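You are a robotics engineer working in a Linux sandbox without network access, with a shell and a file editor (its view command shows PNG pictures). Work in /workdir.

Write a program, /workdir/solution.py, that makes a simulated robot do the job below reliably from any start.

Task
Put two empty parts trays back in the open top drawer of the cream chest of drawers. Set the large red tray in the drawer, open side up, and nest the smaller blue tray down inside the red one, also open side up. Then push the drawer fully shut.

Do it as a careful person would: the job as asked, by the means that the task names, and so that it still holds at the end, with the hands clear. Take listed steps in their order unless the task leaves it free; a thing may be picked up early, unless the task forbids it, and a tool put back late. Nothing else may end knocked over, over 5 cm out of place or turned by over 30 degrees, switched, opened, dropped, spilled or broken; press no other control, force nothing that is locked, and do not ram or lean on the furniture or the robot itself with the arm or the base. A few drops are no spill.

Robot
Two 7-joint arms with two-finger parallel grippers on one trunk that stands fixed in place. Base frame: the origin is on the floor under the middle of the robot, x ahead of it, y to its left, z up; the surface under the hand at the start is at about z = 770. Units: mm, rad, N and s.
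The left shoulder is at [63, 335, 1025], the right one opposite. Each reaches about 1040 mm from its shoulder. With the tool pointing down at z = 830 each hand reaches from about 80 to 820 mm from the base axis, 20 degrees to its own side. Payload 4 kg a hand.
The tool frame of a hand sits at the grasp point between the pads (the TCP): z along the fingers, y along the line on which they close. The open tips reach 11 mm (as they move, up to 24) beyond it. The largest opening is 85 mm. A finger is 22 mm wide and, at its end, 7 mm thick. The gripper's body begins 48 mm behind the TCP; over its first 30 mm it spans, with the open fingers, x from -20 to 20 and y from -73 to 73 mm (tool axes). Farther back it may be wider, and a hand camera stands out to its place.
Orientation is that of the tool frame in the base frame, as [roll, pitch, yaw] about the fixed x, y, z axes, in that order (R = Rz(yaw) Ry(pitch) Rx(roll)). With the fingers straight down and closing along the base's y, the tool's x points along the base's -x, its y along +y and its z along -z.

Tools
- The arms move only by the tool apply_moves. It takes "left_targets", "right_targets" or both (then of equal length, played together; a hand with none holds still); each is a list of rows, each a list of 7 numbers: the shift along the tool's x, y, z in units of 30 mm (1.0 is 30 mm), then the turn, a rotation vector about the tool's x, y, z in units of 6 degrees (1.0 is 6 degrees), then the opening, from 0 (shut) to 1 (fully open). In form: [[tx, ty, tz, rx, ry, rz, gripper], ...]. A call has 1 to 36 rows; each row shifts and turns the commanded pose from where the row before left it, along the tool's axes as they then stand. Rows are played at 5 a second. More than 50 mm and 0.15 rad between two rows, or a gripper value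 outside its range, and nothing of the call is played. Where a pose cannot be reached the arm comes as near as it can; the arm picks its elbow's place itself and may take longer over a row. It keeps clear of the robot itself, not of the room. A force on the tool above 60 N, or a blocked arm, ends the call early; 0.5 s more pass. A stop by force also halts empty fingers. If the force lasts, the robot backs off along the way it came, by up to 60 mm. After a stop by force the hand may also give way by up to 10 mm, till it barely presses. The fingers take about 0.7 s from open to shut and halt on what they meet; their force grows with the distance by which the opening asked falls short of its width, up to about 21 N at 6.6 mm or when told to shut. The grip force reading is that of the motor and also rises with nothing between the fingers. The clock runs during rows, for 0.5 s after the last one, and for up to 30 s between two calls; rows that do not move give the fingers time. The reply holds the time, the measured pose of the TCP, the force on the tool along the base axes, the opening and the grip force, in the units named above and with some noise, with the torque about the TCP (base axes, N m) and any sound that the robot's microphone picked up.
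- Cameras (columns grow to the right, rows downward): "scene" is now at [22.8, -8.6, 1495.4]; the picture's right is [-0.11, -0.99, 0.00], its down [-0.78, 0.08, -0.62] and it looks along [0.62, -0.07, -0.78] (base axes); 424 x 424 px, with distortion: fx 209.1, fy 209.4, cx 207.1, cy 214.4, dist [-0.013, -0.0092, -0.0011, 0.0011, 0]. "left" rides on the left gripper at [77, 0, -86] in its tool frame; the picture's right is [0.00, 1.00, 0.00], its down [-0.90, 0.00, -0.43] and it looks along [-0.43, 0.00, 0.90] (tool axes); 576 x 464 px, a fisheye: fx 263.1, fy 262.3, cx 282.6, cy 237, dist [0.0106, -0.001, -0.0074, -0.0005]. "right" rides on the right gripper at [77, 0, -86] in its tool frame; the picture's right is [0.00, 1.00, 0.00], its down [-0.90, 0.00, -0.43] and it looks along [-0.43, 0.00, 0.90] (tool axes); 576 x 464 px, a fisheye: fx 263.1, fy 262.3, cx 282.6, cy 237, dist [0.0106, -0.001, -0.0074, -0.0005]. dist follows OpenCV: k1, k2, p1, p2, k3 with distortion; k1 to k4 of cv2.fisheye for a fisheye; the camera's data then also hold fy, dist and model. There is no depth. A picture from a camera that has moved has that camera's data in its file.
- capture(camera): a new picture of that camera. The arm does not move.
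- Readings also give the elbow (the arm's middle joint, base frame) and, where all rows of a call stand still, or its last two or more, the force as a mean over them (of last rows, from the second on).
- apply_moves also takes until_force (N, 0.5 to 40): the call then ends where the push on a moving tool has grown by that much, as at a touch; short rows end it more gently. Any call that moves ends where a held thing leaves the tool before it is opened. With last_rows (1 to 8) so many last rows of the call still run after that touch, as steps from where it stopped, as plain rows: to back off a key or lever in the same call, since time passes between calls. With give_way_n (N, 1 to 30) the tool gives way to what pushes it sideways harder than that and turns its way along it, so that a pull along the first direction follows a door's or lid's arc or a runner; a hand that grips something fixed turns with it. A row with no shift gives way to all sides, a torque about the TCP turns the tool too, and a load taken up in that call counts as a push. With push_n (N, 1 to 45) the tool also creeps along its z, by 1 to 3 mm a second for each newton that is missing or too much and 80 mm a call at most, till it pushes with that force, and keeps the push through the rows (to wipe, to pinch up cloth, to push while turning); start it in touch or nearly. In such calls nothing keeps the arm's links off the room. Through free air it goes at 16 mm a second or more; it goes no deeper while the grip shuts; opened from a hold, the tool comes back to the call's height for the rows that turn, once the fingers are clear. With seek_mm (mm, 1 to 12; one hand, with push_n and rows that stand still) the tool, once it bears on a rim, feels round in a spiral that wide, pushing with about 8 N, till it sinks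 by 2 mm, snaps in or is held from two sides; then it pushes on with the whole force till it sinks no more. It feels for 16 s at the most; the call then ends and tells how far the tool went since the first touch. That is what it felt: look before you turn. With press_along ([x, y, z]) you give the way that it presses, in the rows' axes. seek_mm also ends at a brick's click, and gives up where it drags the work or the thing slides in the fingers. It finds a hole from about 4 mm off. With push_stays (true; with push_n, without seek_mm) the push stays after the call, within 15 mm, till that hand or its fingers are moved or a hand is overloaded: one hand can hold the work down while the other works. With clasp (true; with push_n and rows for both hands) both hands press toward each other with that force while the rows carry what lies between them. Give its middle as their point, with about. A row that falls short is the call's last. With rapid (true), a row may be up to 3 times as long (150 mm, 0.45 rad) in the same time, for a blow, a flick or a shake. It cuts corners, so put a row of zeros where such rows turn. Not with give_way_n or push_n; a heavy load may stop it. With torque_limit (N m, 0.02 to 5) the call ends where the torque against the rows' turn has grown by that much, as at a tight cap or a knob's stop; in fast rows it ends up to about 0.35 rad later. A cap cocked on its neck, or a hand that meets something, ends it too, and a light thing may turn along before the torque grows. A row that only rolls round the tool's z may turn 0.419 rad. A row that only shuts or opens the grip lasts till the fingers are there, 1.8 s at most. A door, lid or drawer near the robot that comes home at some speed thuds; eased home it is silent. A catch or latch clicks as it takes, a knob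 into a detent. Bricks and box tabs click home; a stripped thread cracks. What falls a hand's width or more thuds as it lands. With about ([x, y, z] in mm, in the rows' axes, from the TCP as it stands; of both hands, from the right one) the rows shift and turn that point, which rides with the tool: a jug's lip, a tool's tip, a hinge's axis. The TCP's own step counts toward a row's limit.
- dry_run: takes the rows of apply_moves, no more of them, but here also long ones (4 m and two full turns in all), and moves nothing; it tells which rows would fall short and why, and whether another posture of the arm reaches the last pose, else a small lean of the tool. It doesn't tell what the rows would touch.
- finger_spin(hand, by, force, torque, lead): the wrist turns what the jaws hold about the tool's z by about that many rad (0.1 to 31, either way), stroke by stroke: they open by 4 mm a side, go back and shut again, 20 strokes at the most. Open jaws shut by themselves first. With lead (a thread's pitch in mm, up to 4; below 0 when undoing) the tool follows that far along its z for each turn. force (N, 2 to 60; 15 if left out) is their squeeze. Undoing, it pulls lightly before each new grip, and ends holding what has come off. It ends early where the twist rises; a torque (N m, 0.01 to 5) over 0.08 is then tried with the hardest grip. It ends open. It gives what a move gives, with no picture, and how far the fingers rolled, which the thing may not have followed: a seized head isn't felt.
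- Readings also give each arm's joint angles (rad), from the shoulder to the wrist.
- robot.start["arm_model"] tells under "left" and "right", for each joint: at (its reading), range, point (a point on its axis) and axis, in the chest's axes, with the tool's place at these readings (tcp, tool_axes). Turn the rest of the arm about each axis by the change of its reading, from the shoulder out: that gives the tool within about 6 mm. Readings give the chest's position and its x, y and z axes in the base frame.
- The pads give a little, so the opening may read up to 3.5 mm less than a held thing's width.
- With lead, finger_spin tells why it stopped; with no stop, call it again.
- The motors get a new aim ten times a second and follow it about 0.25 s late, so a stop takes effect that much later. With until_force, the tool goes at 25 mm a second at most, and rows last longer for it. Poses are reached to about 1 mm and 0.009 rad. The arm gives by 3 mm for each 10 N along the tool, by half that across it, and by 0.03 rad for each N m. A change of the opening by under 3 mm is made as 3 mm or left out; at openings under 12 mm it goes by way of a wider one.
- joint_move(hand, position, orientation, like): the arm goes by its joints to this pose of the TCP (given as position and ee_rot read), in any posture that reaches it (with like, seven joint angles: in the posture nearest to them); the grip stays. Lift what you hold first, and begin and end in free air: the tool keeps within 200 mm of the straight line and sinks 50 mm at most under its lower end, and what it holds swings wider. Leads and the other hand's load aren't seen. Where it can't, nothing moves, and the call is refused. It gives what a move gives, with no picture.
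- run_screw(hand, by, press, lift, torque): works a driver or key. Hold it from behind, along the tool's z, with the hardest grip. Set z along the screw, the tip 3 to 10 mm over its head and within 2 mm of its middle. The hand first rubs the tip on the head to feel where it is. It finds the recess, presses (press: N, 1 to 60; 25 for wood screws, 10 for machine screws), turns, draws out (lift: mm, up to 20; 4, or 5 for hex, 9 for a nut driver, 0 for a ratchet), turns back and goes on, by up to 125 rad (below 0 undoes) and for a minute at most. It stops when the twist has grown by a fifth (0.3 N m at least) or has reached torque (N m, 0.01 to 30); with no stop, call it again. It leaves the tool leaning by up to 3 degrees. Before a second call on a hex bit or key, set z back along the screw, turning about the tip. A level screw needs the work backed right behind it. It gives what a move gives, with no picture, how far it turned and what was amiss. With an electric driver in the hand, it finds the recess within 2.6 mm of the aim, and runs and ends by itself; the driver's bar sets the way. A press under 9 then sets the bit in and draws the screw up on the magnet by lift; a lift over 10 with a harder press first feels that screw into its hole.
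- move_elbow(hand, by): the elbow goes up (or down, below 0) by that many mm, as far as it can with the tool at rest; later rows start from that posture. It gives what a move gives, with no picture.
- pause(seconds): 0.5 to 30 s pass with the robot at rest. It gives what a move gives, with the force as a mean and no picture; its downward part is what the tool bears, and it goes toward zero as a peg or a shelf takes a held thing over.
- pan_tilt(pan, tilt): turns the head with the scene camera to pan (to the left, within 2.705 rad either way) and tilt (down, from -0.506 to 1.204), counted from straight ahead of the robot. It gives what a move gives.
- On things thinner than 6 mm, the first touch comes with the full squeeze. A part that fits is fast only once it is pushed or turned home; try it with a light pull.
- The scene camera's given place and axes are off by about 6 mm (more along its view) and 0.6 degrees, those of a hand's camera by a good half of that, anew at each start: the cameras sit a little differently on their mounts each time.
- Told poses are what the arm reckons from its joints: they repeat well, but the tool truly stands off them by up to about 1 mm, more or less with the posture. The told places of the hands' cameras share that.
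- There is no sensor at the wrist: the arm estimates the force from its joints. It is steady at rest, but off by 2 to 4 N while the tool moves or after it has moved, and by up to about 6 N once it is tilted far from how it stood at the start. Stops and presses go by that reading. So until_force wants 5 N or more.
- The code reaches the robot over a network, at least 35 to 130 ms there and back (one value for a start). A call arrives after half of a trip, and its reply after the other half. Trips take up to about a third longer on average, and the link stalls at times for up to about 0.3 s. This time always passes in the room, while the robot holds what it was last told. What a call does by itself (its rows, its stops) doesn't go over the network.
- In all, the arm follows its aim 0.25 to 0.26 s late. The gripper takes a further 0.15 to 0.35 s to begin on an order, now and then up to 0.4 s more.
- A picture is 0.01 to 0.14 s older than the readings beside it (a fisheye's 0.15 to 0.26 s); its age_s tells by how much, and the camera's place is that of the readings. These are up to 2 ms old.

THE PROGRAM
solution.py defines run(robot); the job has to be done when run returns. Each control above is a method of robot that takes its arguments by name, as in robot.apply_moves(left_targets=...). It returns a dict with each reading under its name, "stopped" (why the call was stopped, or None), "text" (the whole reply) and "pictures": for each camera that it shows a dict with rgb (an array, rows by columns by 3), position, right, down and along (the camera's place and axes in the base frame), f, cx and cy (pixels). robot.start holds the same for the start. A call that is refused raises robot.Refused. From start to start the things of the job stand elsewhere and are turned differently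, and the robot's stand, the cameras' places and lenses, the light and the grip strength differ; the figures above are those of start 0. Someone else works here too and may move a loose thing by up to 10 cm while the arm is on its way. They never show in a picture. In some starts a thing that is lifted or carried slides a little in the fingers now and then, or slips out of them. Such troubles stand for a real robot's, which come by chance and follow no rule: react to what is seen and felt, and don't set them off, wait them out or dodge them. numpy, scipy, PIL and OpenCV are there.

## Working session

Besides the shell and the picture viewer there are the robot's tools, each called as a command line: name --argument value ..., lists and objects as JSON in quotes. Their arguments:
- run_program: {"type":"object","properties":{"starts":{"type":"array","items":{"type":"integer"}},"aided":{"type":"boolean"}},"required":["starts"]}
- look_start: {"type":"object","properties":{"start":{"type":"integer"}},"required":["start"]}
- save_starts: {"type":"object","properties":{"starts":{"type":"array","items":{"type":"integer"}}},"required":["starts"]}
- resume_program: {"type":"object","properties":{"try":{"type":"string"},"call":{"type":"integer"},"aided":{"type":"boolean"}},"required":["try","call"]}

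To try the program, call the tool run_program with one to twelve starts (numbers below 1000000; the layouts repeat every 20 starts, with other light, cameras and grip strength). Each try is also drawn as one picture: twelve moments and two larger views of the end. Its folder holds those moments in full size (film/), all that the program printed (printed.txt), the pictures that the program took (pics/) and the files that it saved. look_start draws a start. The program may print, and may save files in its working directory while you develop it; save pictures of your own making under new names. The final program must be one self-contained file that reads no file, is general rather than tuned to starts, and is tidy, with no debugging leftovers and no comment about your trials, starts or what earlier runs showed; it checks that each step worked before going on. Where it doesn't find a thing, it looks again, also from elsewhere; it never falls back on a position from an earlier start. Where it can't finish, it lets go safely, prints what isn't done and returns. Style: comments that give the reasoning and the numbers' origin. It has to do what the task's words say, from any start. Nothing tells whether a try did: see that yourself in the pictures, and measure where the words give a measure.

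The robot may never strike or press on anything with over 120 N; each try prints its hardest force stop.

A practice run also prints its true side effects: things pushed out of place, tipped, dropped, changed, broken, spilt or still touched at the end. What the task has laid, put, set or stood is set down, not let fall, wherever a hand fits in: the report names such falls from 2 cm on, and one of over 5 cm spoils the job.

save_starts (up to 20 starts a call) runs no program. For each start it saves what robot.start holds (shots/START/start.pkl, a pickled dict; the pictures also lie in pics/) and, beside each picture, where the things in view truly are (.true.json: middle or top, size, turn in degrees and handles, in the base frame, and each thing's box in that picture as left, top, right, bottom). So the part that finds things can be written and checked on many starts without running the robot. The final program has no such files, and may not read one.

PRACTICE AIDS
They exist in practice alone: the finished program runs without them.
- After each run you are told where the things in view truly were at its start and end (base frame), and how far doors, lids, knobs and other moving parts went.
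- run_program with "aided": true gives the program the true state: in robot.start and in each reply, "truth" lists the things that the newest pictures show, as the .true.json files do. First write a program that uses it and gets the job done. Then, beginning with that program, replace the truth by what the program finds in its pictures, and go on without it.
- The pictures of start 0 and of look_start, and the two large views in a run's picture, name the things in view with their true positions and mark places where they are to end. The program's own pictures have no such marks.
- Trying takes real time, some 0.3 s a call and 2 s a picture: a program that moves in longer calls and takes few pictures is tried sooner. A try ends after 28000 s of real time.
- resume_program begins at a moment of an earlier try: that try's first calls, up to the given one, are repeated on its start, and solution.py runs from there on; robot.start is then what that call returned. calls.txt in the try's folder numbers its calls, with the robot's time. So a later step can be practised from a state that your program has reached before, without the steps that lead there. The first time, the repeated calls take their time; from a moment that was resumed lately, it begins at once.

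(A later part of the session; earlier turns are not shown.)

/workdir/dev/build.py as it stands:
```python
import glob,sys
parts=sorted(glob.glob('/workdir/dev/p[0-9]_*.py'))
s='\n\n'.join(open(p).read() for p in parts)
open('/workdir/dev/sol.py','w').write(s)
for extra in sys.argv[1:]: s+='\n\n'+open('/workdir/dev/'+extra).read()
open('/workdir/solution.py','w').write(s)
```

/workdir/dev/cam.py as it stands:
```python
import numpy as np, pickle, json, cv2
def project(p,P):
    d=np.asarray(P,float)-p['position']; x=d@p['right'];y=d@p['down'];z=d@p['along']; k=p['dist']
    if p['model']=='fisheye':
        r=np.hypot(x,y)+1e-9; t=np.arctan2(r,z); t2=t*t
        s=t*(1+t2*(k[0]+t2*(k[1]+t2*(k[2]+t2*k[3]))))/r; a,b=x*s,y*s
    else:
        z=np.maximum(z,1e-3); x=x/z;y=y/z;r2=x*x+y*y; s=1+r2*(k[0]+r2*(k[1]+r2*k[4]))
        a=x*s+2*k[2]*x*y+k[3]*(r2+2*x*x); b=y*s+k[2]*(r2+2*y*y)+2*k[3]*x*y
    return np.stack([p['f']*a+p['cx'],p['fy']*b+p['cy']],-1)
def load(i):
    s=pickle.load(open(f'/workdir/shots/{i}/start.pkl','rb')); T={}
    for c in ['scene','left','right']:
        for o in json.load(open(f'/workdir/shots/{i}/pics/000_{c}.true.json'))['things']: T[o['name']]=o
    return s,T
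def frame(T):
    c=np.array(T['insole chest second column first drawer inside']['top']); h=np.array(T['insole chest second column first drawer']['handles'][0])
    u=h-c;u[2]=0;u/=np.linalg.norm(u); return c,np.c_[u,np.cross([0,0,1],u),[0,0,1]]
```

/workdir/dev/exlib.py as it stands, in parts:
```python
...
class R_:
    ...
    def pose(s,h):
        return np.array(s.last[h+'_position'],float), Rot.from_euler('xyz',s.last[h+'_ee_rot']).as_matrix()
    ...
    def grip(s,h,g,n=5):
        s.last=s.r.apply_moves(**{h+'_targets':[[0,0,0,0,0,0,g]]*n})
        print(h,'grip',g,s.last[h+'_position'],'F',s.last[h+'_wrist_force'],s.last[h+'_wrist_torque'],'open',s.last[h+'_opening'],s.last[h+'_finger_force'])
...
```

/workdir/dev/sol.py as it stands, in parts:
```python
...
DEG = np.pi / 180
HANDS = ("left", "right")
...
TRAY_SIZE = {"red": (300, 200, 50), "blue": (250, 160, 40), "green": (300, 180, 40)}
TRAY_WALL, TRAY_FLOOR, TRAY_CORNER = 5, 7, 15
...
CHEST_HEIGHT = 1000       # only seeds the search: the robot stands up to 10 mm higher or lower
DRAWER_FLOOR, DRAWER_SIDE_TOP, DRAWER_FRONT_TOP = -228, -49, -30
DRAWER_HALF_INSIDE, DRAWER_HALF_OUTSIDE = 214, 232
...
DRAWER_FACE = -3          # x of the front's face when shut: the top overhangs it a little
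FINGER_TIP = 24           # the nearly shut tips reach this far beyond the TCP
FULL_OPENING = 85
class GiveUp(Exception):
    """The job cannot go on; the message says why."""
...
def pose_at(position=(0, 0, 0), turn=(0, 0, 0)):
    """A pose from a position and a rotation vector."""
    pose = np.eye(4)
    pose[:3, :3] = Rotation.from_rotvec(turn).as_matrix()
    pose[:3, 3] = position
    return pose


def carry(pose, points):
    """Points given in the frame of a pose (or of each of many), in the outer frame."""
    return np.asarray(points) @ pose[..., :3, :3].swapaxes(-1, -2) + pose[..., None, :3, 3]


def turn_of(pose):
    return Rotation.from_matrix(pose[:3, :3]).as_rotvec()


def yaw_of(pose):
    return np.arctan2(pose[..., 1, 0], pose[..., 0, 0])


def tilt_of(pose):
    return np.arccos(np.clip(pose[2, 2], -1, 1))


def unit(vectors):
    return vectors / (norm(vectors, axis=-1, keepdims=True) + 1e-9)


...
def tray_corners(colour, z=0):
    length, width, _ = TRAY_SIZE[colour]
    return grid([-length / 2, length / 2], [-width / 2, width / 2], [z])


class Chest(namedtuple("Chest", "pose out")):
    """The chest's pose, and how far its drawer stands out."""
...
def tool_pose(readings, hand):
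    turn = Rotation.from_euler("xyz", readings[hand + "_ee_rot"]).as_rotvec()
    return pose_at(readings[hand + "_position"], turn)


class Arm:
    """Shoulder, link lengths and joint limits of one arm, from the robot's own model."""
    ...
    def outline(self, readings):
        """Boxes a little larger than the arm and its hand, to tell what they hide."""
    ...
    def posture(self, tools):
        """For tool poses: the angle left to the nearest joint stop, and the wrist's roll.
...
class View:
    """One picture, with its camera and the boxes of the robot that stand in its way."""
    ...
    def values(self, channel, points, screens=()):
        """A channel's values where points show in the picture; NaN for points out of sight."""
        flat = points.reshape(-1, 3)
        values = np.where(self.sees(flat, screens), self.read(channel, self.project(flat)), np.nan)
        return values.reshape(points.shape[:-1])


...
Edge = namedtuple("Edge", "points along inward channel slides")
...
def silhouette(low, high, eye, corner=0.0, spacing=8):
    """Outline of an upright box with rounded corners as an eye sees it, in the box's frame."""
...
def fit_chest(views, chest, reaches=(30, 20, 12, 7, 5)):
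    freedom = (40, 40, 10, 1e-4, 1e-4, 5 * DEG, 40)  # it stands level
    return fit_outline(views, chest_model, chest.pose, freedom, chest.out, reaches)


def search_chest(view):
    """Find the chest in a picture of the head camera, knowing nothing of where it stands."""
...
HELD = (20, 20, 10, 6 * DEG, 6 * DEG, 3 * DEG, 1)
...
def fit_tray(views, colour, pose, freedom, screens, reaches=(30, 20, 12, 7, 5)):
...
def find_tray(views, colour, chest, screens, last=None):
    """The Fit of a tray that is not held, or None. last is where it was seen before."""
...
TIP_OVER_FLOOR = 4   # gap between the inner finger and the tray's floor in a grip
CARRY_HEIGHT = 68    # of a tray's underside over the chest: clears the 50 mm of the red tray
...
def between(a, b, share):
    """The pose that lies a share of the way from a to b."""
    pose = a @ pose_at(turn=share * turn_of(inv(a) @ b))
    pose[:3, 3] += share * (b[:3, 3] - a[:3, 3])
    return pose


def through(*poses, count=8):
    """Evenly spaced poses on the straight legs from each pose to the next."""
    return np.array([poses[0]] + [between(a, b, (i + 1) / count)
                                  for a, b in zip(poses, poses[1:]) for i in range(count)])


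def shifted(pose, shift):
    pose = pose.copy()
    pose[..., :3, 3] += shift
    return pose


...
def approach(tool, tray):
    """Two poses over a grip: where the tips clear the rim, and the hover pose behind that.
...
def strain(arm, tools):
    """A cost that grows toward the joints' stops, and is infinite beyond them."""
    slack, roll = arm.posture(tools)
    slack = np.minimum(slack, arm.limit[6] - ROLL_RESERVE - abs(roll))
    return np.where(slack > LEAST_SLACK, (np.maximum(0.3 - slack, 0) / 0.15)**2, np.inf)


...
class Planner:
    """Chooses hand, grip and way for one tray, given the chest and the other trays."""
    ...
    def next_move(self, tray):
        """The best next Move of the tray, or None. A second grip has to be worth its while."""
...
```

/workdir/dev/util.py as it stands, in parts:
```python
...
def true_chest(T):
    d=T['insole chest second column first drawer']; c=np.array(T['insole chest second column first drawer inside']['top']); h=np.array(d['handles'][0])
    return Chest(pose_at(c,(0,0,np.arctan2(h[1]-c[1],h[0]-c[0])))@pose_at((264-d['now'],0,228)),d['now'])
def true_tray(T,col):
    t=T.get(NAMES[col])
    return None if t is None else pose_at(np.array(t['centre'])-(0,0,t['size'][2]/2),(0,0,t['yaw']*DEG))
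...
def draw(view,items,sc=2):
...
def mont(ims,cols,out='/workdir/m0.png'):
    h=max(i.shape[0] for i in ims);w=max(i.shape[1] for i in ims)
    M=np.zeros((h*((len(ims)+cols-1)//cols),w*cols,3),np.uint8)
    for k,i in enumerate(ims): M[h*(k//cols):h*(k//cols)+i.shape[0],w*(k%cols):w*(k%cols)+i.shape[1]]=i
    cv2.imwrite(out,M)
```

```bash
cd /workdir; cat > dev/p4_body.py <<'EOF'
# ---------------------------------------------------------------------------- motion

# Speeds as mm and rad for a row; the rows' limits are 50 mm and 0.15 rad.
BRISK, LOADED, CAREFUL, FEELING = (40, 0.13), (24, 0.1), (5, 0.03), (2.5, 0.02)
TOUCH = 7  # N; the force reading wanders by up to 4 N while the arm moves


def paced(poses, speed, count=0):
    """Poses for the rows along a path, starting and ending gently; at least count of them."""
    lengths = [max(norm(b[:3, 3] - a[:3, 3]) / speed[0], norm(turn_of(inv(a) @ b)) / speed[1], 1e-6)
               for a, b in zip(poses, poses[1:])]
    marks = np.concatenate([[0], np.cumsum(lengths)])
    count = max(count, int(np.ceil(marks[-1])) + 2)
    steps = np.minimum(np.minimum(np.arange(count), np.arange(count)[::-1]) + 1, 3)
    places = np.interp(np.cumsum(steps) / steps.sum() * marks[-1], marks, np.arange(len(poses)))
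    legs = np.minimum(places.astype(int), len(poses) - 2)
    return [between(poses[leg], poses[leg + 1], place - leg) for leg, place in zip(legs, places)]


def rolled(arm, tool, roll):
    """The tool turned about its fingers' axis so that the wrist has this roll."""
    return tool @ pose_at(turn=(0, 0, roll - arm.posture(tool)[1]))


def swing(arm, a, b):
    """A path for the empty hand that turns the way round which the wrist's stop allows."""
    roll_a, roll_b = arm.posture(np.array([a, b]))[1]
    path = through(rolled(arm, a, 0), rolled(arm, b, 0), count=12)
    return [rolled(arm, tool, roll) for tool, roll in zip(path, np.linspace(roll_a, roll_b, len(path)))]


class Body:
    """The robot with its latest readings."""

    def __init__(self, robot):
        self.robot, self.readings = robot, robot.start
        self.arms = [Arm(robot.start, hand) for hand in HANDS]

    def tool(self, arm):
        return tool_pose(self.readings, arm.hand)

    def opening(self, arm):
        return self.readings[arm.hand + "_opening"]

    def holds(self, arm):
        """Whether the shut fingers have a tray's wall between them; empty they read 0."""
        return 1.5 < self.opening(arm) < 2.5 * TRAY_WALL

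    def look(self, camera):
        picture = self.robot.capture(camera=camera)["pictures"][camera]
        return View(camera, picture, [box for arm in self.arms for box in arm.outline(self.readings)])

    def face(self, point):
        """Turn the head toward a point."""
        x, y, z = point - self.robot.start["pictures"]["scene"]["position"]
        tilt = np.clip(np.arctan2(-z, np.hypot(x, y)), 0, 1.2)
        self.readings = self.robot.pan_tilt(pan=float(np.arctan2(y, x)), tilt=float(tilt))

    def move_all(self, paths, opening, speed, **options):
        """Take each arm along its path of tool poses. False if something stopped them."""
        paths = {arm: [self.tool(arm), *path] for arm, path in paths.items()}
        count = max(len(paced(path, speed)) for path in paths.values())
        rows = {}
        for arm, path in paths.items():
            poses = [path[0], *paced(path, speed, count)]
            steps = [inv(a) @ b for a, b in zip(poses, poses[1:])]
            rows[arm.hand + "_targets"] = np.array(
                [[*step[:3, 3] / 30, *turn_of(step) / (6 * DEG), opening / FULL_OPENING] for step in steps])
        for first in range(0, count, 36):
            self.readings = self.robot.apply_moves(
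                **{name: targets[first:first + 36].tolist() for name, targets in rows.items()}, **options)
            if self.readings["stopped"]:
                return False
        return True

    def move(self, arm, path, opening, speed, **options):
        return self.move_all({arm: path}, opening, speed, **options)

    def arrived(self, arm, pose):
        miss = inv(self.tool(arm)) @ pose
        return norm(miss[:3, 3]) < 5 and norm(turn_of(miss)) < 2.5 * DEG

    def set_fingers(self, arm, opening):
        rows = [[0, 0, 0, 0, 0, 0, opening / FULL_OPENING]] * 4
        self.readings = self.robot.apply_moves(**{arm.hand + "_targets": rows})
EOF
cat > dev/p5_job.py <<'EOF'
# ---------------------------------------------------------------------------- the job

FINGERS_DOWN = pose_at(turn=(np.pi, 0, 0))
RELEASE_OPENING = 16  # frees the wall, yet the outer finger stays within the red tray
TRAVEL_HEIGHT = 105   # of an empty hand's TCP over the chest: the tips clear all trays


class Setback(Exception):
    """A step did not work out; the job goes on from a fresh look."""


class Job:
    def __init__(self, robot):
        self.body = Body(robot)
        self.chest = None
        self.trays = {}      # where each tray was last seen
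        self.stowed = []     # trays that were set down at their place, and seen there
        self.carrier = None  # the arm that has a tray in its fingers
        self.shut = False

    # ---- looking

    def top_height(self):
        return self.chest.pose[2, 3] if self.chest else CHEST_HEIGHT

    def planner(self, colour):
        return Planner(self.body.arms, self.chest, self.trays, colour)

    def screens(self, colour):
        planner = self.planner(colour)
        return planner.furniture + planner.neighbours

    def raised(self, tool):
        """The tool's pose, lifted to the travel height if it is below that."""
        return shifted(tool, (0, 0, max(self.top_height() + TRAVEL_HEIGHT - tool[2, 3], 0)))

    def free_path(self, arm, goal):
        return [*swing(arm, self.raised(self.body.tool(arm)), self.raised(goal)), goal]

    def park(self, arms):
        """Take hands out to their own sides, clear of the head's view and of each other."""
        paths = {}
        for arm in arms:
            place = (330, np.sign(arm.shoulder[1]) * 480, self.top_height() + 220)
            tool = self.body.tool(arm)
            if norm(tool[:3, 3] - place) > 30:
                roll = np.clip(arm.posture(tool)[1], -2, 2)
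                paths[arm] = self.free_path(arm, rolled(arm, shifted(FINGERS_DOWN, place), roll))
        if paths:
            self.body.move_all(paths, RELEASE_OPENING, BRISK)

    def travel(self, arm, goal, opening):
        """Take an empty hand to a pose in free air, with the other one out of the way."""
        self.park([other for other in self.body.arms if other is not arm])
        self.body.move(arm, self.free_path(arm, goal), opening, BRISK)
        if not self.body.arrived(arm, goal):
            raise Setback(f"the {arm.hand} hand did not get to its pose")

    def look_down(self, point, height, rolls=(0,)):
        """Views of a point from the nearer hand, held over it at this height over the chest."""
        arm = min(self.body.arms, key=lambda arm: abs(norm((point - arm.shoulder)[:2]) - 400))
        away = (point - arm.shoulder) * (1, 1, 0)
        place = arm.shoulder * (1, 1, 0) + unit(away) * np.clip(norm(away), 250, 520)
        views = []
        for roll in rolls:
            tool = shifted(FINGERS_DOWN, place + (0, 0, self.top_height() + height))
            self.travel(arm, rolled(arm, tool, roll), RELEASE_OPENING)
            views.append(self.body.look(arm.hand))
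        return views

    def look_into_drawer(self, rolls=(0,)):
        return self.look_down(carry(self.chest.pose, [(self.chest.out / 2, 0, 0)])[0], 160, rolls)

    def refit_chest(self, views, **options):
        fit = fit_chest(views, self.chest, **options)
        if fit.support > 0.6:
            self.chest = Chest(fit.pose, fit.out)
        return fit.support > 0.6

    def find_chest(self):
        self.park(self.body.arms)
        for side in (0, -450, 450):
            self.body.face(np.array([500, side, CHEST_HEIGHT]))
            view = self.body.look("scene")
            fit = search_chest(view)
            if fit.support > 0.6:
                self.chest = Chest(fit.pose, fit.out)
                if self.refit_chest([view, *self.look_into_drawer()]):
                    return
        raise GiveUp("the chest's open drawer was not found")

    def sight(self, colour, views):
        """Update a tray's pose from these views. False if they do not show it."""
        fit = find_tray(views, colour, self.chest, self.screens(colour), self.trays.get(colour))
        if fit:
            self.trays[colour] = fit.pose
        return fit is not None

    def survey(self, wanted):
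        """Look for all trays that are still out, and further afield for the wanted one."""
        self.park(self.body.arms)
        views = [self.body.look("scene")]
        self.trays = {colour: self.trays[colour] for colour in self.stowed}
        seen = [colour for colour in TRAY_SIZE if colour not in self.stowed and self.sight(colour, views)]
        if wanted in seen or self.sight(wanted, views + self.look_into_drawer((-1.5, 1.5))):
            return
        for side in (-450, 450, 0):
            point = carry(self.chest.pose, [(-200, side, 0)])[0]
            self.park(self.body.arms)
            self.body.face(point)
            if self.sight(wanted, [self.body.look("scene"), *self.look_down(point, 160, (2.5,))]):
                return
        raise GiveUp(f"the {wanted} tray was not found")

    def in_place(self, colour):
        """Whether the tray, as last seen, lies flat in the drawer or in the red tray."""
        if colour == "red":
            base, half = self.chest.pose @ pose_at((0, 0, DRAWER_FLOOR)), (self.chest.out, DRAWER_HALF_OUTSIDE)
        else:
            base, half = self.trays["red"] @ pose_at((0, 0, TRAY_FLOOR)), np.divide(TRAY_SIZE["red"][:2], 2)
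        corners = carry(inv(base) @ self.trays[colour], tray_corners(colour))
        # A corner that rests on a rim would be some 40 mm too high.
        return (abs(corners) < (*half, 20)).all()

    # ---- moving a tray

    def hover(self, colour):
        """Bring a hand over the tray, until a look from there shows it where it was expected."""
        move = None
        for _ in range(5):
            expected = self.trays[colour]
            move = move or self.planner(colour).next_move(expected)
            if move is None:
                raise Setback(f"no hand can take the {colour} tray where it lies")
            tool = expected @ move.grip.pose
            self.travel(move.arm, approach(tool, expected)[1], move.opening)
            if not self.sight(colour, [self.body.look("scene"), self.body.look(move.arm.hand)]):
                raise Setback(f"the {colour} tray is no longer in sight")
            change = inv(tool) @ self.trays[colour] @ move.grip.pose
            if norm(change[:3, 3]) < 12 and norm(turn_of(change)) < 5 * DEG:
                return move
            if norm(change[:3, 3]) > 25 or norm(turn_of(change)) > 8 * DEG:
                move = None
        raise Setback(f"the {colour} tray does not lie still")

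    def pick(self, colour, move):
        """Pinch the tray's wall and lift it."""
        body, arm, tray = self.body, move.arm, self.trays[colour]
        tool = tray @ move.grip.pose
        near, hover = approach(tool, tray)
        if not body.move(arm, [hover, near], move.opening, CAREFUL, until_force=TOUCH):
            body.move(arm, [hover], move.opening, LOADED)
            raise Setback("the fingers met something above the tray's floor")
        # The cameras give the height to a few mm; touching the floor gives a full, even grip.
        up = tray[:3, 2]
        body.move(arm, [shifted(tool, -(TIP_OVER_FLOOR + 10) * up)], move.opening, FEELING, until_force=TOUCH)
        body.move(arm, [shifted(body.tool(arm), (TIP_OVER_FLOOR + 2) * up)], move.opening, CAREFUL)
        body.set_fingers(arm, 0)
        if not body.holds(arm):
            body.set_fingers(arm, move.opening)
            body.move(arm, [near, hover], move.opening, LOADED)
            raise Setback("the fingers did not close on a wall")
        self.carrier = arm
        self.bear(approach(body.tool(arm), tray), (12, 0.05))

    def bear(self, path, speed, **options):
        """Move with the tray in hand. False if a touch ended the move."""
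        free = self.body.move(self.carrier, path, 0, speed, **options)
        if not self.body.holds(self.carrier):
            self.carrier = None
            raise Setback("the tray slipped out of the fingers")
        return free

    def measure_hold(self, colour, hold, views):
        """The tool's pose in the held tray's frame, as the views show it: the tray may slide."""
        tool = self.body.tool(self.carrier)
        fit = fit_tray(views, colour, tool @ inv(hold), HELD, self.screens(colour))
        if fit.support < 0.6:
            raise Setback("the tray is not where the fingers should hold it")
        self.trays[colour] = fit.pose
        return inv(fit.pose) @ tool

    def aim(self, colour, move, hold):
        """Look at the held tray and at its place. Gives the hold and the place as they are now."""
        views = [self.body.look("scene"), self.body.look(move.arm.hand)]
        hold = self.measure_hold(colour, hold, views)
        if not move.final:
            return hold, move.target
        if colour == "blue":
            self.sight("red", views)
        places = self.planner(colour).places(move.grip.wall)
        places = [place for place in places if place[:3, 0] @ move.target[:3, 0] > 0]
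        if not places:
            raise Setback("the tray's place is not open from above")
        return hold, places[0]

    def deliver(self, colour, move):
        """Carry the lifted tray to the move's target, lower it till it bears, and let go."""
        body, arm = self.body, move.arm
        hold = move.grip.pose
        way = self.planner(colour).way(arm, hold, body.tool(arm) @ inv(hold), move.target)
        if way is None or not self.bear(way, LOADED) or not body.arrived(arm, way[-1]):
            raise Setback("the arm cannot carry the tray there")
        hold, target = self.aim(colour, move, hold)

        def over(height):
            return shifted(target, (0, 0, height)) @ hold

        if move.final:
            # Down to 125 mm only the tray is in the drawer; from there the hand is, too.
            if not self.bear([over(CARRY_HEIGHT - DRAWER_FLOOR - 20), over(125)], LOADED):
                raise Setback("the tray met something on its way into the drawer")
            hold, target = self.aim(colour, move, hold)
            if not self.bear([over(120), over(62)], CAREFUL, until_force=TOUCH):
                raise Setback("the hand met something in the drawer")
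            hold, target = self.aim(colour, move, hold)
        if self.bear([over(58), over(12)], CAREFUL, until_force=TOUCH):
            self.bear([over(-15)], FEELING, until_force=TOUCH)
        if abs(body.tool(arm)[2, 3] - over(0)[2, 3]) > 13:
            raise Setback("the tray did not come to rest at the expected height")
        self.trays[colour] = body.tool(arm) @ inv(hold)
        self.let_go()

    def let_go(self):
        arm, self.carrier = self.carrier, None
        self.body.set_fingers(arm, RELEASE_OPENING)
        self.body.move(arm, [shifted(self.body.tool(arm), (0, 0, 55))], RELEASE_OPENING, (12, 0.05))

    def put_down_anywhere(self):
        if self.carrier:
            self.body.move(self.carrier, [shifted(self.body.tool(self.carrier), (0, 0, -310))], 0, CAREFUL,
                           until_force=TOUCH)
            self.let_go()

    def inspect(self, arm, colours):
        """Look into the drawer from above; only what is seen at its place counts as stowed."""
        self.body.move(arm, [shifted(self.raised(self.body.tool(arm)), (0, 0, -60))], RELEASE_OPENING, LOADED)
        views = [self.body.look("scene"), self.body.look(arm.hand)]
        self.stowed = []
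        for colour in colours:
            if not (self.sight(colour, views) and self.in_place(colour)):
                raise Setback(f"the {colour} tray does not lie at its place")
            self.stowed.append(colour)

    def move_tray(self, colour):
        self.survey(colour)
        move = self.hover(colour)
        self.pick(colour, move)
        self.deliver(colour, move)
        if move.final:
            self.inspect(move.arm, self.stowed + [colour])

    # ---- shutting the drawer

    def pusher(self, out, aside):
        """The tool's pose with the shut fingertips on the front of a drawer that is this far out.

        The tips bear between the handle and the front's upper edge. Near the robot the hand
        stands steep; toward the chest it leans back, to stay clear of the top.
        """
        lean = np.interp(out, (60, 300), (30, 15)) * DEG
        tips = pose_at((out + DRAWER_FACE, aside, DRAWER_FRONT_TOP - 35), (0, 0, np.pi))
        return (self.chest.pose @ tips @ FINGERS_DOWN @ pose_at(turn=(0, lean, 0))
                @ pose_at((-11, 0, -FINGER_TIP)))

    def shut_drawer(self):
        body = self.body
        outs = np.linspace(self.chest.out + 25, 20, 10)

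        def cost(choice):
            tools = np.array([self.pusher(out, choice[1]) for out in (*outs, -20)])
            return strain(choice[0], tools).max() + abs(choice[1]) / 200

        def pushed_to():
            return carry(inv(self.chest.pose) @ body.tool(arm), [(11, 0, FINGER_TIP)])[0, 0] - DRAWER_FACE

        arm, aside = min(product(body.arms, (0, -120, 120)), key=cost)
        first = self.pusher(outs[0], aside)
        self.travel(arm, shifted(first, (0, 0, 60)), 0)
        if not body.move(arm, [first], 0, CAREFUL, until_force=TOUCH):
            raise Setback("the hand met something before the drawer")
        # The runners may take up to 40 N, so a stop at less is not yet the end of the way.
        for force in (20, 40):
            ahead = [self.pusher(out, aside) for out in outs if out < pushed_to()]
            if not ahead or body.move(arm, ahead, 0, CAREFUL, until_force=force):
                break
        stops = []
        for force in (15, 30, 40):
            blocked = not body.move(arm, [self.pusher(-25, aside)], 0, (1.5, 0.02), until_force=force)
            stops.append(pushed_to())
            # Home: it stopped flush with the chest, and a harder push got it no further.
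            if blocked and len(stops) > 1 and stops[-2] - stops[-1] < 2 and stops[-1] < 12:
                self.shut = True
                break
        body.move(arm, [self.pusher(pushed_to() + 70, aside)], 0, LOADED)
        if not self.shut:
            raise GiveUp(f"the drawer stops {stops[-1]:.0f} mm before it is shut")

    # ---- the whole

    def work(self):
        self.find_chest()
        for _ in range(14):  # two to four moves of trays and the drawer, the rest for setbacks
            try:
                left = [colour for colour in ("red", "blue") if colour not in self.stowed]
                if left:
                    self.move_tray(left[0])
                else:
                    self.shut_drawer()
                    return
            except Setback as setback:
                print(f"Trying again: {setback}.")
                self.put_down_anywhere()
        raise GiveUp("too many setbacks")


def run(robot):
    job = Job(robot)
    try:
        job.work()
        print("Done: the trays are nested in the drawer, and the drawer is shut.")
    except (GiveUp, Setback, robot.Refused) as reason:
        undone = [f"the {colour} tray is not put away" for colour in ("red", "blue") if colour not in job.stowed]
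        print(f"Not done ({reason}): " + ", ".join(undone + ["the drawer is not shut."]))
        job.put_down_anywhere()
    job.park(job.body.arms)
EOF
cat > dev/hook.py <<'EOF'
# development hook
import pickle as _pk, time as _tm
np.set_printoptions(precision=1,suppress=True,linewidth=200)
_T={}; _LOG=[]; _N={'red':'reject tray','blue':'strap tray','green':'passed sample tray'}
_out=open('dbg.txt','w')
def _p(*a): print(*a,file=_out,flush=True)
class _Spy:
    def __init__(s,r): s.r=r; s.start=r.start; s.Refused=r.Refused; s.n=0; s.last=r.start; s.note(r.start)
    def note(s,x):
        for t in x.get('truth',[]): _T[t['name']]=t
    def __getattr__(s,n):
        def f(**k):
            x=getattr(s.r,n)(**k); s.n+=1; s.note(x)
            if n=='capture':
                _LOG.append(dict(n=s.n,camera=k['camera'],picture=x['pictures'][k['camera']],readings={a:b for a,b in s.last.items() if a!='pictures'},truth=dict(_T)))
            elif 'time_s' in x:
                s.last=x
                for h in HANDS:
                    if h+'_targets' in k or k.get('hand')==h:
                        _p('  #%d t%.0f'%(s.n,x['time_s']),h[0],len(k.get(h+'_targets',[])),k.get('until_force',''),np.array(x[h+'_position']),'F',np.array(x[h+'_wrist_force']),'op',x[h+'_opening'],'q',np.round(x[h+'_joint angles'],2).tolist(),(x['stopped'] or '')[:110],x.get('heard',''))
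            return x
        return f
def _err(pose,col):
    t=_T.get(_N[col]); c=carry(pose,[(0,0,TRAY_SIZE[col][2]/2)])[0]
    s='at %s yaw %.0f tilt %.1f'%(c,yaw_of(pose)/DEG,tilt_of(pose)/DEG)
    if t: s+=' ERR %s yaw %.1f truetilt %s'%(c-t['centre'],(yaw_of(pose)/DEG-t['yaw']+90)%180-90,t['tilt'])
    return s
def _wrap(owner,name,after):
    g=globals() if owner is None else None
    f=g[name] if g else getattr(owner,name)
    def w(*a,**k):
        r=f(*a,**k); after(r,*a); return r
    if g: g[name]=w
    else: setattr(owner,name,w)
_wrap(None,'find_tray',lambda r,v,col,*a:_p('find',col,[x.camera for x in v],None if r is None else '%s sup %.2f'%(_err(r.pose,col),r.support)))
_wrap(None,'fit_tray',lambda r,v,col,pose,fr,*a:fr is HELD and _p('held',col,_err(r.pose,col),'sup %.2f'%r.support,'moved',(inv(pose)@r.pose)[:3,3],turn_of(inv(pose)@r.pose)/DEG))
def _ch(r,v,*a):
    s=''
    d=_T.get('insole chest second column first drawer'); i=_T.get('insole chest second column first drawer inside')
    if d and i:
        if 'chest' not in _T:
            c=np.array(i['top']); h=np.array(d['handles'][0]); _T['chest']=pose_at(c,(0,0,np.arctan2(h[1]-c[1],h[0]-c[0])))@pose_at((264-d['now'],0,228))
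        e=inv(_T['chest'])@r.pose; s='ERR %s yaw %.1f out %.1f'%(e[:3,3],yaw_of(e)/DEG,r.out-d['now'])
    _p('chest',[x.camera for x in v],r.pose[:3,3],'yaw %.1f out %.1f sup %.2f'%(yaw_of(r.pose)/DEG,r.out,r.support),s)
_wrap(None,'fit_chest',_ch)
def _mv(m,P,*a):
    if m is None: return _p('PLAN none')
    l=inv(P.chest.pose)@m.target; g=m.grip.pose
    _p('PLAN',P.colour,'%s w%d lean%d s%d op%d %s (%d,%d,%d)'%(m.arm.hand,m.grip.wall,round(np.arcsin(g[2,0])/DEG),g[1-m.grip.wall%2,3],m.opening,'final' if m.final else 'spot',l[0,3],l[1,3],yaw_of(l)/DEG))
_wrap(Planner,'next_move',_mv)
_si=Setback.__init__
Setback.__init__=lambda s,m:(_si(s,m),_p('SETBACK',m))[0]
_run=run
def run(robot):
    s=_Spy(robot)
    try: _run(s)
    finally: _pk.dump(dict(start={k:v for k,v in robot.start.items()},log=_LOG),open('log.pkl','wb'))
EOF
python3 dev/build.py hook.py
```

```text
(no output)
```

run_program --starts '[10]' --aided true

```text
start 10: the program ran to its end; ended at 195 s after 90 calls; force stops 0; side effects: none; picture: runs/005_start10/film.png
truly, at the start (base frame, mm): reject tray middle [741.0, -156.0, 1031.0], turned 172.0 degrees; insole chest second column first drawer inside top [508.0, -176.0, 778.0], turned -175.0 degrees; strap tray middle [744.0, 212.0, 1026.0], turned -179.0 degrees; insole chest second column first drawer middle [480.0, -178.0, 836.0], slid to 300.0 (shut 0.0, open 420.0)
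truly, at the end (base frame, mm): reject tray middle [718.0, -179.0, 803.0], turned -86.0 degrees; strap tray middle [719.0, -184.0, 802.0], turned 94.0 degrees; insole chest second column first drawer middle [779.0, -154.0, 836.0], slid to -0.0 (shut 0.0, open 420.0)
truly, parts that move: insole chest second column first drawer slides from 0 (shut) to 420 (open) mm: 300 at the start, -0 to 300 on the way, -0 at the end; insole chest second column second drawer slides from 0 (shut) to 420 (open) mm: 0 at the start, 0 to 0 on the way, 0 at the end; insole chest first column first drawer slides from 0 (shut) to 420 (open) mm: 0 at the start, 0 to 0 on the way, 0 at the end
Trying again: the tray is not where the fingers should hold it.
Done: the trays are nested in the drawer, and the drawer is shut.
```

```bash
cd /workdir; d=$(ls -d runs/* | tail -1); echo $d; sed 's/ q \[[^]]*\]//; s/stopped in row/STOP/; s/: the force on the tool changed.*asked.*commanded[a-z ]*//' $d/dbg.txt | cut -c1-190
```

```text
runs/005_start10
  #1 t4 l 15  [ 329.1  480.  1220. ] F [ 2.5 -1.  -1.1] op 15.6  
  #1 t4 r 15  [ 329.7 -480.  1220.2] F [ 0.8 -1.  -0.8] op 15.6  
chest ['scene'] [ 552.3 -157.9 1008.8] yaw -175.3 out 296.6 sup 0.78 ERR [ -9.6 -14.5   2.8] yaw 0.2 out -3.4
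chest ['scene'] [ 552.3 -158.6 1008.9] yaw -175.4 out 296.4 sup 0.77 ERR [ -9.6 -13.8   2.9] yaw 0.0 out -3.6
chest ['scene'] [ 562.2  134.  1000.5] yaw 139.0 out 441.4 sup 0.04 ERR [ -42.6 -304.7   -5.5] yaw -45.6 out 141.4
  #4 t9 r 11  [ 405.2 -170.4 1168.3] F [ 2.6  0.6 -1. ] op 15.6  
chest ['scene', 'right'] [ 554.1 -172.9 1003.2] yaw -175.2 out 306.3 sup 0.67 ERR [-10.2   0.5  -2.8] yaw 0.2 out 6.3
  #6 t12 r 11  [ 329.  -480.4 1222.9] F [ 0.9  0.5 -0.3] op 15.6  
find red ['scene'] at [ 757.9 -147.5 1042.7] yaw -8 tilt 0.8 ERR [16.9  8.5 11.7] yaw -0.0 truetilt 0 sup 1.00
find blue ['scene'] at [ 745.6  216.3 1046.6] yaw -179 tilt 1.4 ERR [ 1.6  4.3 20.6] yaw 0.0 truetilt 0 sup 1.00
find green ['scene'] None
PLAN red right w2 lean-10 s0 op44 final (131,-20,-90)
  #8 t17 r 14  [ 609.4 -135.3 1121.3] F [ 0.4 -0.3  0.7] op 44.5  
find red ['scene', 'right'] at [ 744.5 -160.4 1038.2] yaw -9 tilt 0.7 ERR [ 3.5 -4.4  7.2] yaw -0.6 truetilt 0 sup 0.98
  #11 t19 r 3  [ 596.6 -147.9 1118. ] F [ 0.1 -1.4 -0.4] op 44.5  
find red ['scene', 'right'] at [ 744.9 -160.2 1035.6] yaw -8 tilt 0.6 ERR [ 3.9 -4.2  4.6] yaw -0.4 truetilt 0 sup 0.93
  #14 t22 r 13 7 [ 598.4 -138.6 1065.7] F [ 1.4 -0.2 -0.7] op 44.5  
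  #15 t26 r 16 7 [ 599.  -137.7 1034.1] F [1.7 0.6 3.1] op 44.9  
  #16 t28 r 4  [ 598.8 -138.7 1037.8] F [ 1.2  1.1 -0.3] op 44.5  
  #17 t30 r 4  [ 598.7 -138.7 1037.7] F [ 1.2  1.2 -0.2] op 4.0  
  #18 t32 r 8  [ 596.9 -147.2 1107.9] F [ 1.1 -0.2 -3.2] op 4.0  
  #19 t38 r 26  [ 434.1 -310.7 1107.6] F [ 0.2 -0.6 -2. ] op 4.0  
held red at [ 425.1 -160.8 1100.6] yaw 94 tilt 0.9 ERR [5.1 3.2 0.6] yaw 0.1 truetilt 1 sup 0.42 moved [ 2.4 -2.6  5.1] [ 0.8  0.6 -0.5]
SETBACK the tray is not where the fingers should hold it
  #22 t46 r 36 7 [ 432.8 -310.8  933.5] F [ 2.2  0.2 -1. ] op 4.0  
  #23 t52 r 28 7 [ 431.2 -311.6  809.1] F [ 0.8 -1.2 -1. ] op 4.0 STOP 28 (right hand)
  #24 t54 r 4  [ 431.2 -311.6  809.2] F [ 1.  -1.1 -1.6] op 16.0  
  #25 t56 r 7  [ 431.4 -311.7  863.9] F [ 0.3 -0.5  0.4] op 16.0  
  #26 t59 r 14  [ 330.8 -479.7 1224.6] F [ 1.7 -1.  -0.9] op 16.0  
find red ['scene'] at [ 440.3 -159.5  800.2] yaw -85 tilt 0.0 ERR [24.3  4.5 -2.8] yaw 0.6 truetilt 0 sup 1.00
find blue ['scene'] at [ 743.8  215.5 1047.8] yaw -179 tilt 1.4 ERR [-0.2  3.5 21.8] yaw -0.1 truetilt 0 sup 0.99
find green ['scene'] None
PLAN red right w0 lean-10 s-24 op44 final (131,-20,89)
  #28 t64 r 14  [ 436.7 -308.8  879.6] F [ 2.8 -1.3 -0.6] op 43.9  
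find red ['scene', 'right'] at [ 399.7 -225.4  802.6] yaw -86 tilt 0.0 ERR [ 9.7  2.6 -0.4] yaw -0.1 truetilt 0 sup 0.98
PLAN red left w2 lean0 s0 op44 final (131,19,89)
  #31 t69 r 14  [ 330.2 -480.2 1223.7] F [ 0.3  0.  -0.9] op 16.0  
  #32 t74 l 23  [389.1 -78.2 881.3] F [2.3 1.2 0.9] op 44.9  
find red ['scene', 'left'] at [ 396.4 -228.9  802.8] yaw -86 tilt 0.0 ERR [ 6.4 -0.9 -0.2] yaw 0.2 truetilt 0 sup 0.96
  #35 t78 l 14 7 [385.3 -82.1 832.9] F [2.1 0.7 0.5] op 44.9  
  #36 t82 l 16 7 [385.7 -82.2 804.4] F [2.7 0.9 0.5] op 44.9 STOP 16 (left hand)
  #37 t83 l 4  [385.8 -81.5 810.1] F [ 2.5 -0.2 -0.5] op 44.9  
  #38 t86 l 4  [385.8 -81.6 810.1] F [ 2.4 -0.4 -0.3] op 4.0  
  #39 t88 l 8  [385.3 -82.  879.9] F [ 2.1 -1.3 -1.4] op 4.0  
  #40 t91 l 14  [ 413.5  -56.1 1106.7] F [ 1.4 -0.1 -0.2] op 4.0  
held red at [ 425.9 -203.8 1099.4] yaw -85 tilt 1.7 ERR [ 5.9 -0.8  1.4] yaw -0.1 truetilt 0 sup 0.65 moved [0.9 0.4 2.5] [ 1.5 -0.6 -0. ]
  #43 t94 l 10  [413.2 -55.6 934.1] F [ 2.6 -0.8  0. ] op 4.0  
held red at [ 422.7 -203.3  930.1] yaw -86 tilt 2.6 ERR [ 4.7 -0.3  5.1] yaw -0.9 truetilt 2 sup 0.63 moved [-0.3 -2.5  4.5] [-2.3  0.3 -0.3]
  #46 t98 l 16 7 [413.6 -56.2 865.9] F [ 1.5 -0.2 -0.4] op 4.0  
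held red at [ 426.4 -204.4  860.2] yaw -84 tilt 1.9 ERR [ 6.4 -1.4  4.2] yaw 0.6 truetilt 1 sup 0.97 moved [ 0.5  2.2 -0.6] [1.2 0.8 1. ]
  #49 t102 l 13 7 [414.5 -55.7 814.6] F [ 2.3 -1.2 -0.6] op 4.0  
  #50 t104 l 13 7 [414.4 -55.4 810.1] F [ 1.2 -0.7  1.3] op 4.0 STOP 6 (left hand)
  #51 t106 l 4  [414.1 -55.4 809.9] F [ 2.3 -0.7 -0.1] op 16.0  
  #52 t108 l 7  [414.3 -55.4 865.3] F [ 0.9 -0.2 -1.2] op 16.0  
  #53 t110 l 10  [ 413.7  -56.7 1048.3] F [ 2.  -0.7 -1.2] op 16.0  
find red ['scene', 'left'] at [ 425.4 -202.1  805.9] yaw -86 tilt 0.2 ERR [ 6.4 -0.1  2.9] yaw 0.2 truetilt 0 sup 0.98
  #56 t115 l 18  [ 328.8  479.8 1223.6] F [ 1.8 -1.2  0.3] op 16.0  
find blue ['scene'] at [ 744.5  215.7 1047.2] yaw -179 tilt 1.3 ERR [ 0.5  3.7 21.2] yaw -0.1 truetilt 0 sup 0.99
find green ['scene'] None
PLAN blue left w0 lean-10 s0 op44 final (130,23,-90)
  #58 t119 l 12  [ 619.8  223.  1129.1] F [ 0.4 -0.4 -1. ] op 43.9  
find blue ['scene', 'left'] at [ 743.9  219.6 1047.1] yaw -179 tilt 1.3 ERR [-0.1  7.6 21.1] yaw -0.2 truetilt 0 sup 0.82
  #61 t123 l 13 7 [ 620.5  217.  1082. ] F [1.9 0.  0.5] op 43.9  
  #62 t127 l 17 7 [ 621.4  217.1 1046.5] F [ 1.5 -0.6  1.3] op 43.9  
  #63 t128 l 4  [ 622.   217.  1053.2] F [ 1.4 -1.  -0.4] op 43.9  
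  #64 t130 l 4  [ 621.8  216.8 1053. ] F [ 1.2 -0.9 -0.2] op 4.0  
  #65 t132 l 8  [ 619.9  225.7 1122.8] F [ 1.7 -0.3 -0.8] op 4.0  
  #66 t137 l 18  [ 417.4  -86.  1107.6] F [ 1.5  0.4 -1.7] op 4.0  
held blue at [ 424.7 -209.  1086.4] yaw 94 tilt 3.3 ERR [ 4.7 -1.   6.4] yaw -0.1 truetilt 0 sup 0.70 moved [ 0.4  1.4 -5. ] [-1.5 -2.8 -0.4]
find red ['scene', 'left'] at [ 425.9 -202.4  805. ] yaw -86 tilt 0.2 ERR [ 6.9 -0.4  2. ] yaw 0.3 truetilt 0 sup 0.94
  #69 t140 l 9  [418.2 -81.8 947. ] F [ 3.  -1.3 -1.2] op 4.0  
held blue at [ 424.1 -206.   930. ] yaw 94 tilt 1.7 ERR [ 4.1 -1.   5. ] yaw -0.6 truetilt 3 sup 0.71 moved [-0.7  0.9 -1.3] [-1.6  1.1  0.3]
find red ['scene', 'left'] at [ 424.1 -203.5  804.9] yaw -86 tilt 0.2 ERR [ 5.1 -1.5  1.9] yaw 0.1 truetilt 0 sup 0.93
  #72 t144 l 15 7 [420.1 -85.1 888. ] F [ 1.5 -1.2  0.7] op 4.0  
held blue at [ 425.2 -209.5  868.9] yaw 94 tilt 1.2 ERR [ 4.2 -1.5  4.9] yaw -0.7 truetilt 3 sup 0.82 moved [-0.1  0.6  0.2] [ 0.6 -1.1 -0.1]
find red ['scene', 'left'] at [ 424.2 -203.9  804.6] yaw -86 tilt 0.2 ERR [ 5.2 -1.9  1.6] yaw 0.0 truetilt 0 sup 0.94
  #75 t147 l 13 7 [419.9 -84.3 835.4] F [ 2.1 -1.  -0.5] op 4.0  
  #76 t149 l 13 7 [420.4 -84.5 831.3] F [ 1.  -0.1  0.2] op 4.0 STOP 6 (left hand)
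  #77 t151 l 4  [420.3 -84.2 831.1] F [ 1.3 -0.1 -0.1] op 16.0  
  #78 t153 l 7  [420.1 -84.  886.6] F [ 1.5  0.  -1.6] op 16.0  
  #79 t156 l 9  [ 419.9  -83.4 1047.9] F [ 1.4 -1.6 -0.6] op 16.0  
find red ['scene', 'left'] at [ 425.4 -202.6  804.1] yaw -86 tilt 0.2 ERR [ 6.4 -0.6  1.1] yaw 0.2 truetilt 0 sup 0.98
find blue ['scene', 'left'] at [ 425.9 -209.1  797.1] yaw -86 tilt 0.0 ERR [ 5.9 -1.1 -4.9] yaw 0.2 truetilt 0 sup 0.94
  #82 t159 l 12  [ 209.7 -202.  1018.7] F [ 0.6  0.5 -0.5] op 0.0  
  #83 t163 l 15 7 [ 210.4 -202.5  958.9] F [ 1.8 -0.5  2.3] op 0.0  
  #84 t166 l 36 20 [ 233.  -199.7  959.1] F [ 1.9 -0.3  0.6] op 0.0 STOP 10 (left hand)
  #85 t173 l 36 40 [ 394.  -187.   955.4] F [-17.    1.9   0.9] op 0.0  
  #86 t179 l 23 40 [ 502.5 -178.6  954.2] F [-17.4   1.2  -1. ] op 0.0  
  #87 t184 l 36 15 [ 526.8 -176.8  954.5] F [-2.6  1.9  1.1] op 0.0 STOP 24 (left hand)
  #88 t188 l 25 30 [ 527.  -176.8  953.9] F [-2.6 -0.3  2.3] op 0.0 STOP 15 (left hand)
  #89 t189 l 5  [ 457.7 -181.5  953.5] F [3.8 0.7 0.1] op 0.0  
  #90 t195 l 25  [ 330.2  479.8 1223.8] F [ 1.5 -1.6 -0.3] op 16.0  
```

```bash
cd /workdir; cat >> dev/util.py <<'EOF'
import glob
def loadrun(n):
    d=glob.glob('/workdir/runs/%03d_*'%n)[0]; L=pickle.load(open(d+'/log.pkl','rb')); arms=[Arm(L['start'],h) for h in HANDS]; out={}
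    for l in L['log']:
        v=View(l['camera'],l['picture'],[b for a in arms for b in a.outline(l['readings'])]); v.truth=l['truth']; v.readings=l['readings']; out[l['n']]=v
    return out
def traymodel(col,screens=()):
    half=np.multiply(TRAY_SIZE[col],(.5,.5,1))
    return lambda eye,*_:([Edge(*silhouette(half*(-1,-1,0),half,eye,TRAY_CORNER),col,0)],list(screens))
EOF
cat > dev/t8.py <<'EOF'
from util import *
V=loadrun(5); ims=[]
v=V[5]; tc=true_chest(v.truth); ims.append(draw(v,[(chest_model,tc.pose,tc.out)],1.4))
v=V[7]; ims.append(draw(v,[(traymodel(c),find_tray([v],c,tc,[]).pose,0) for c in ('red','blue')],4)[200:850,200:1000])
for n,c in ((21,'red'),(68,'blue')):
    v=V[n]; f=fit_tray([v],c,true_tray(v.truth,c),HELD,[]); print(f.support); ims.append(draw(v,[(traymodel(c),f.pose,0)],1.4))
mont(ims,2)
EOF
python3 dev/t8.py
```

```text
0.85
1.0
```

View /workdir/m0.png

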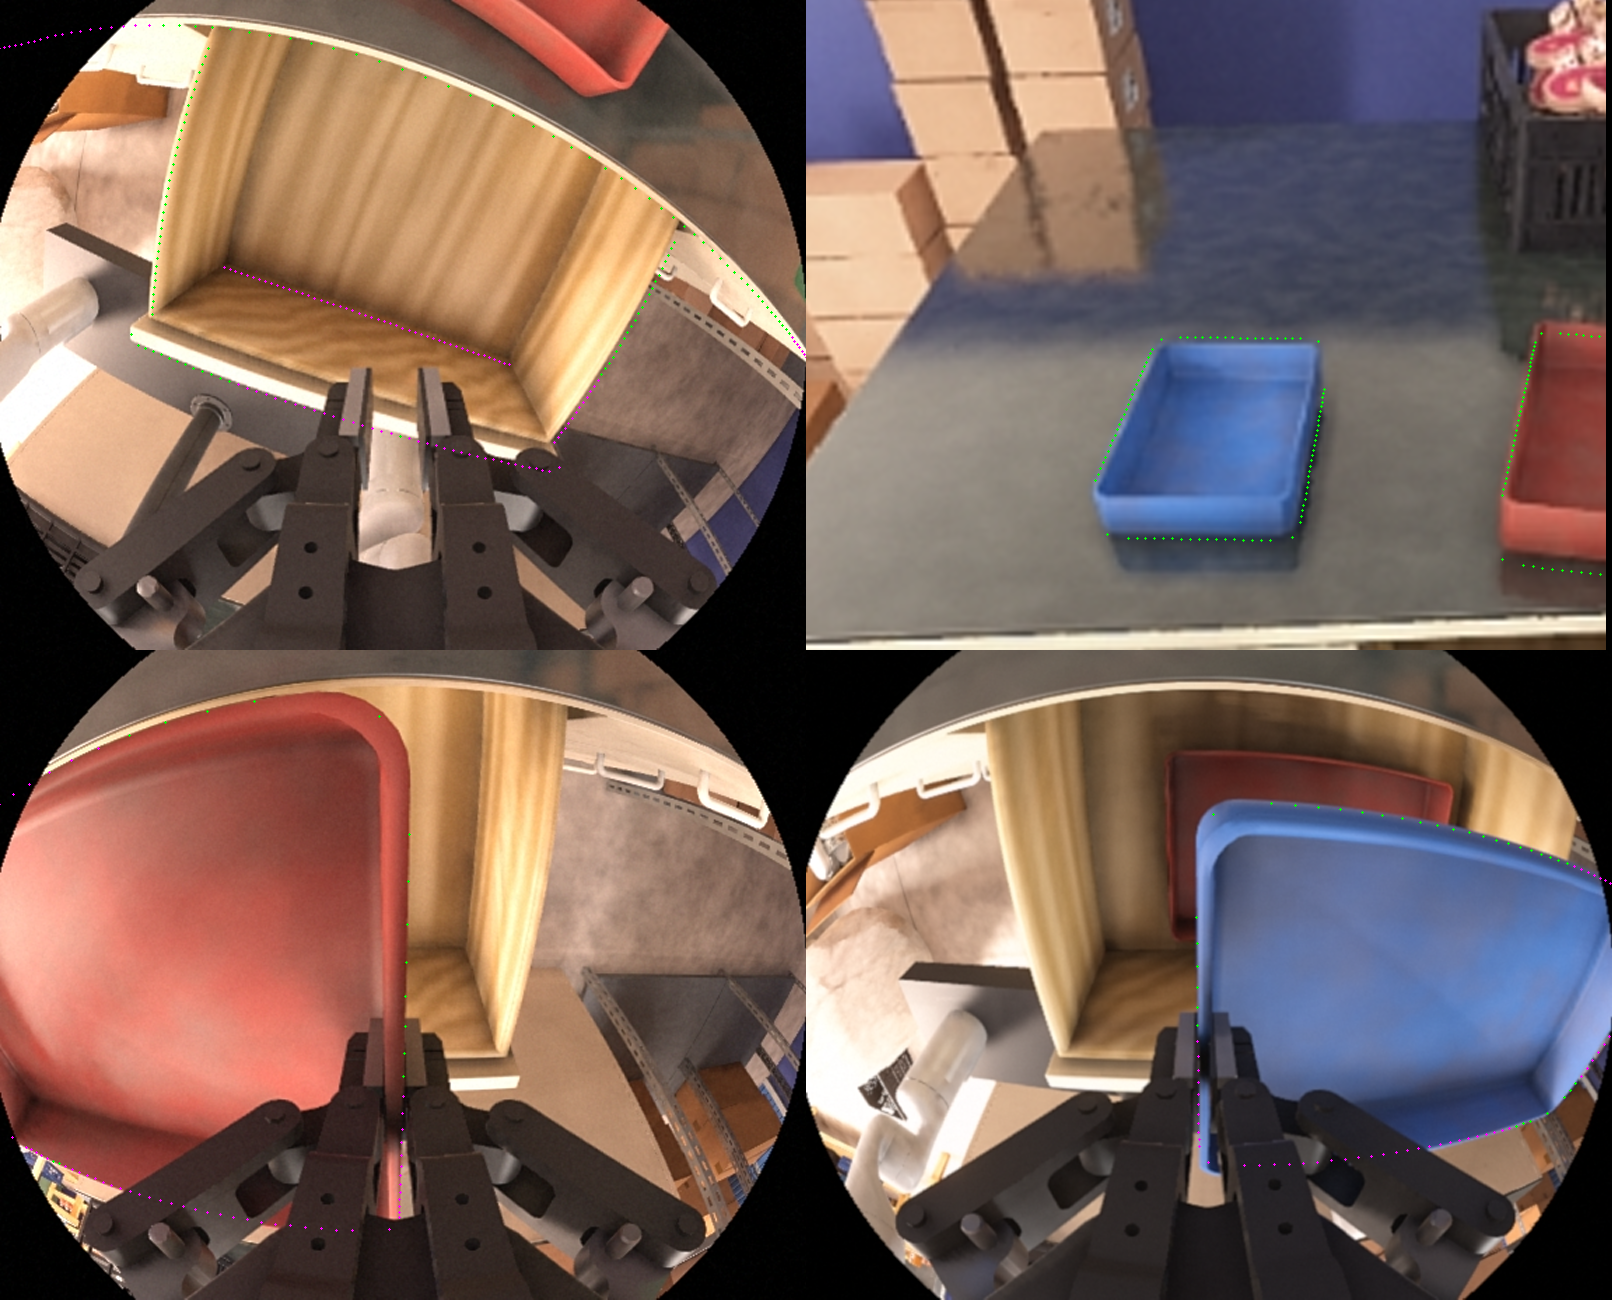

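```bash
cd /workdir; cat > dev/t8.py <<'EOF'
from util import *
V=loadrun(5); ims=[]
for n,c in ((20,'red'),(67,'blue')):
    v=V[n]; f=fit_tray([v,V[n+1]],c,true_tray(v.truth,c),HELD,[]); print(f.support); ims.append(draw(v,[(traymodel(c),f.pose,0)],2.5)[300:800,300:1000])
    ims.append(cv2.cvtColor((cv2.resize(v.channels[c].astype(np.float32),None,fx=2.5,fy=2.5)*255).astype(np.uint8),cv2.COLOR_GRAY2BGR)[300:800,300:1000])
mont(ims,2)
EOF
python3 dev/t8.py
```

```text
0.4642857142857143
0.5619047619047619
```

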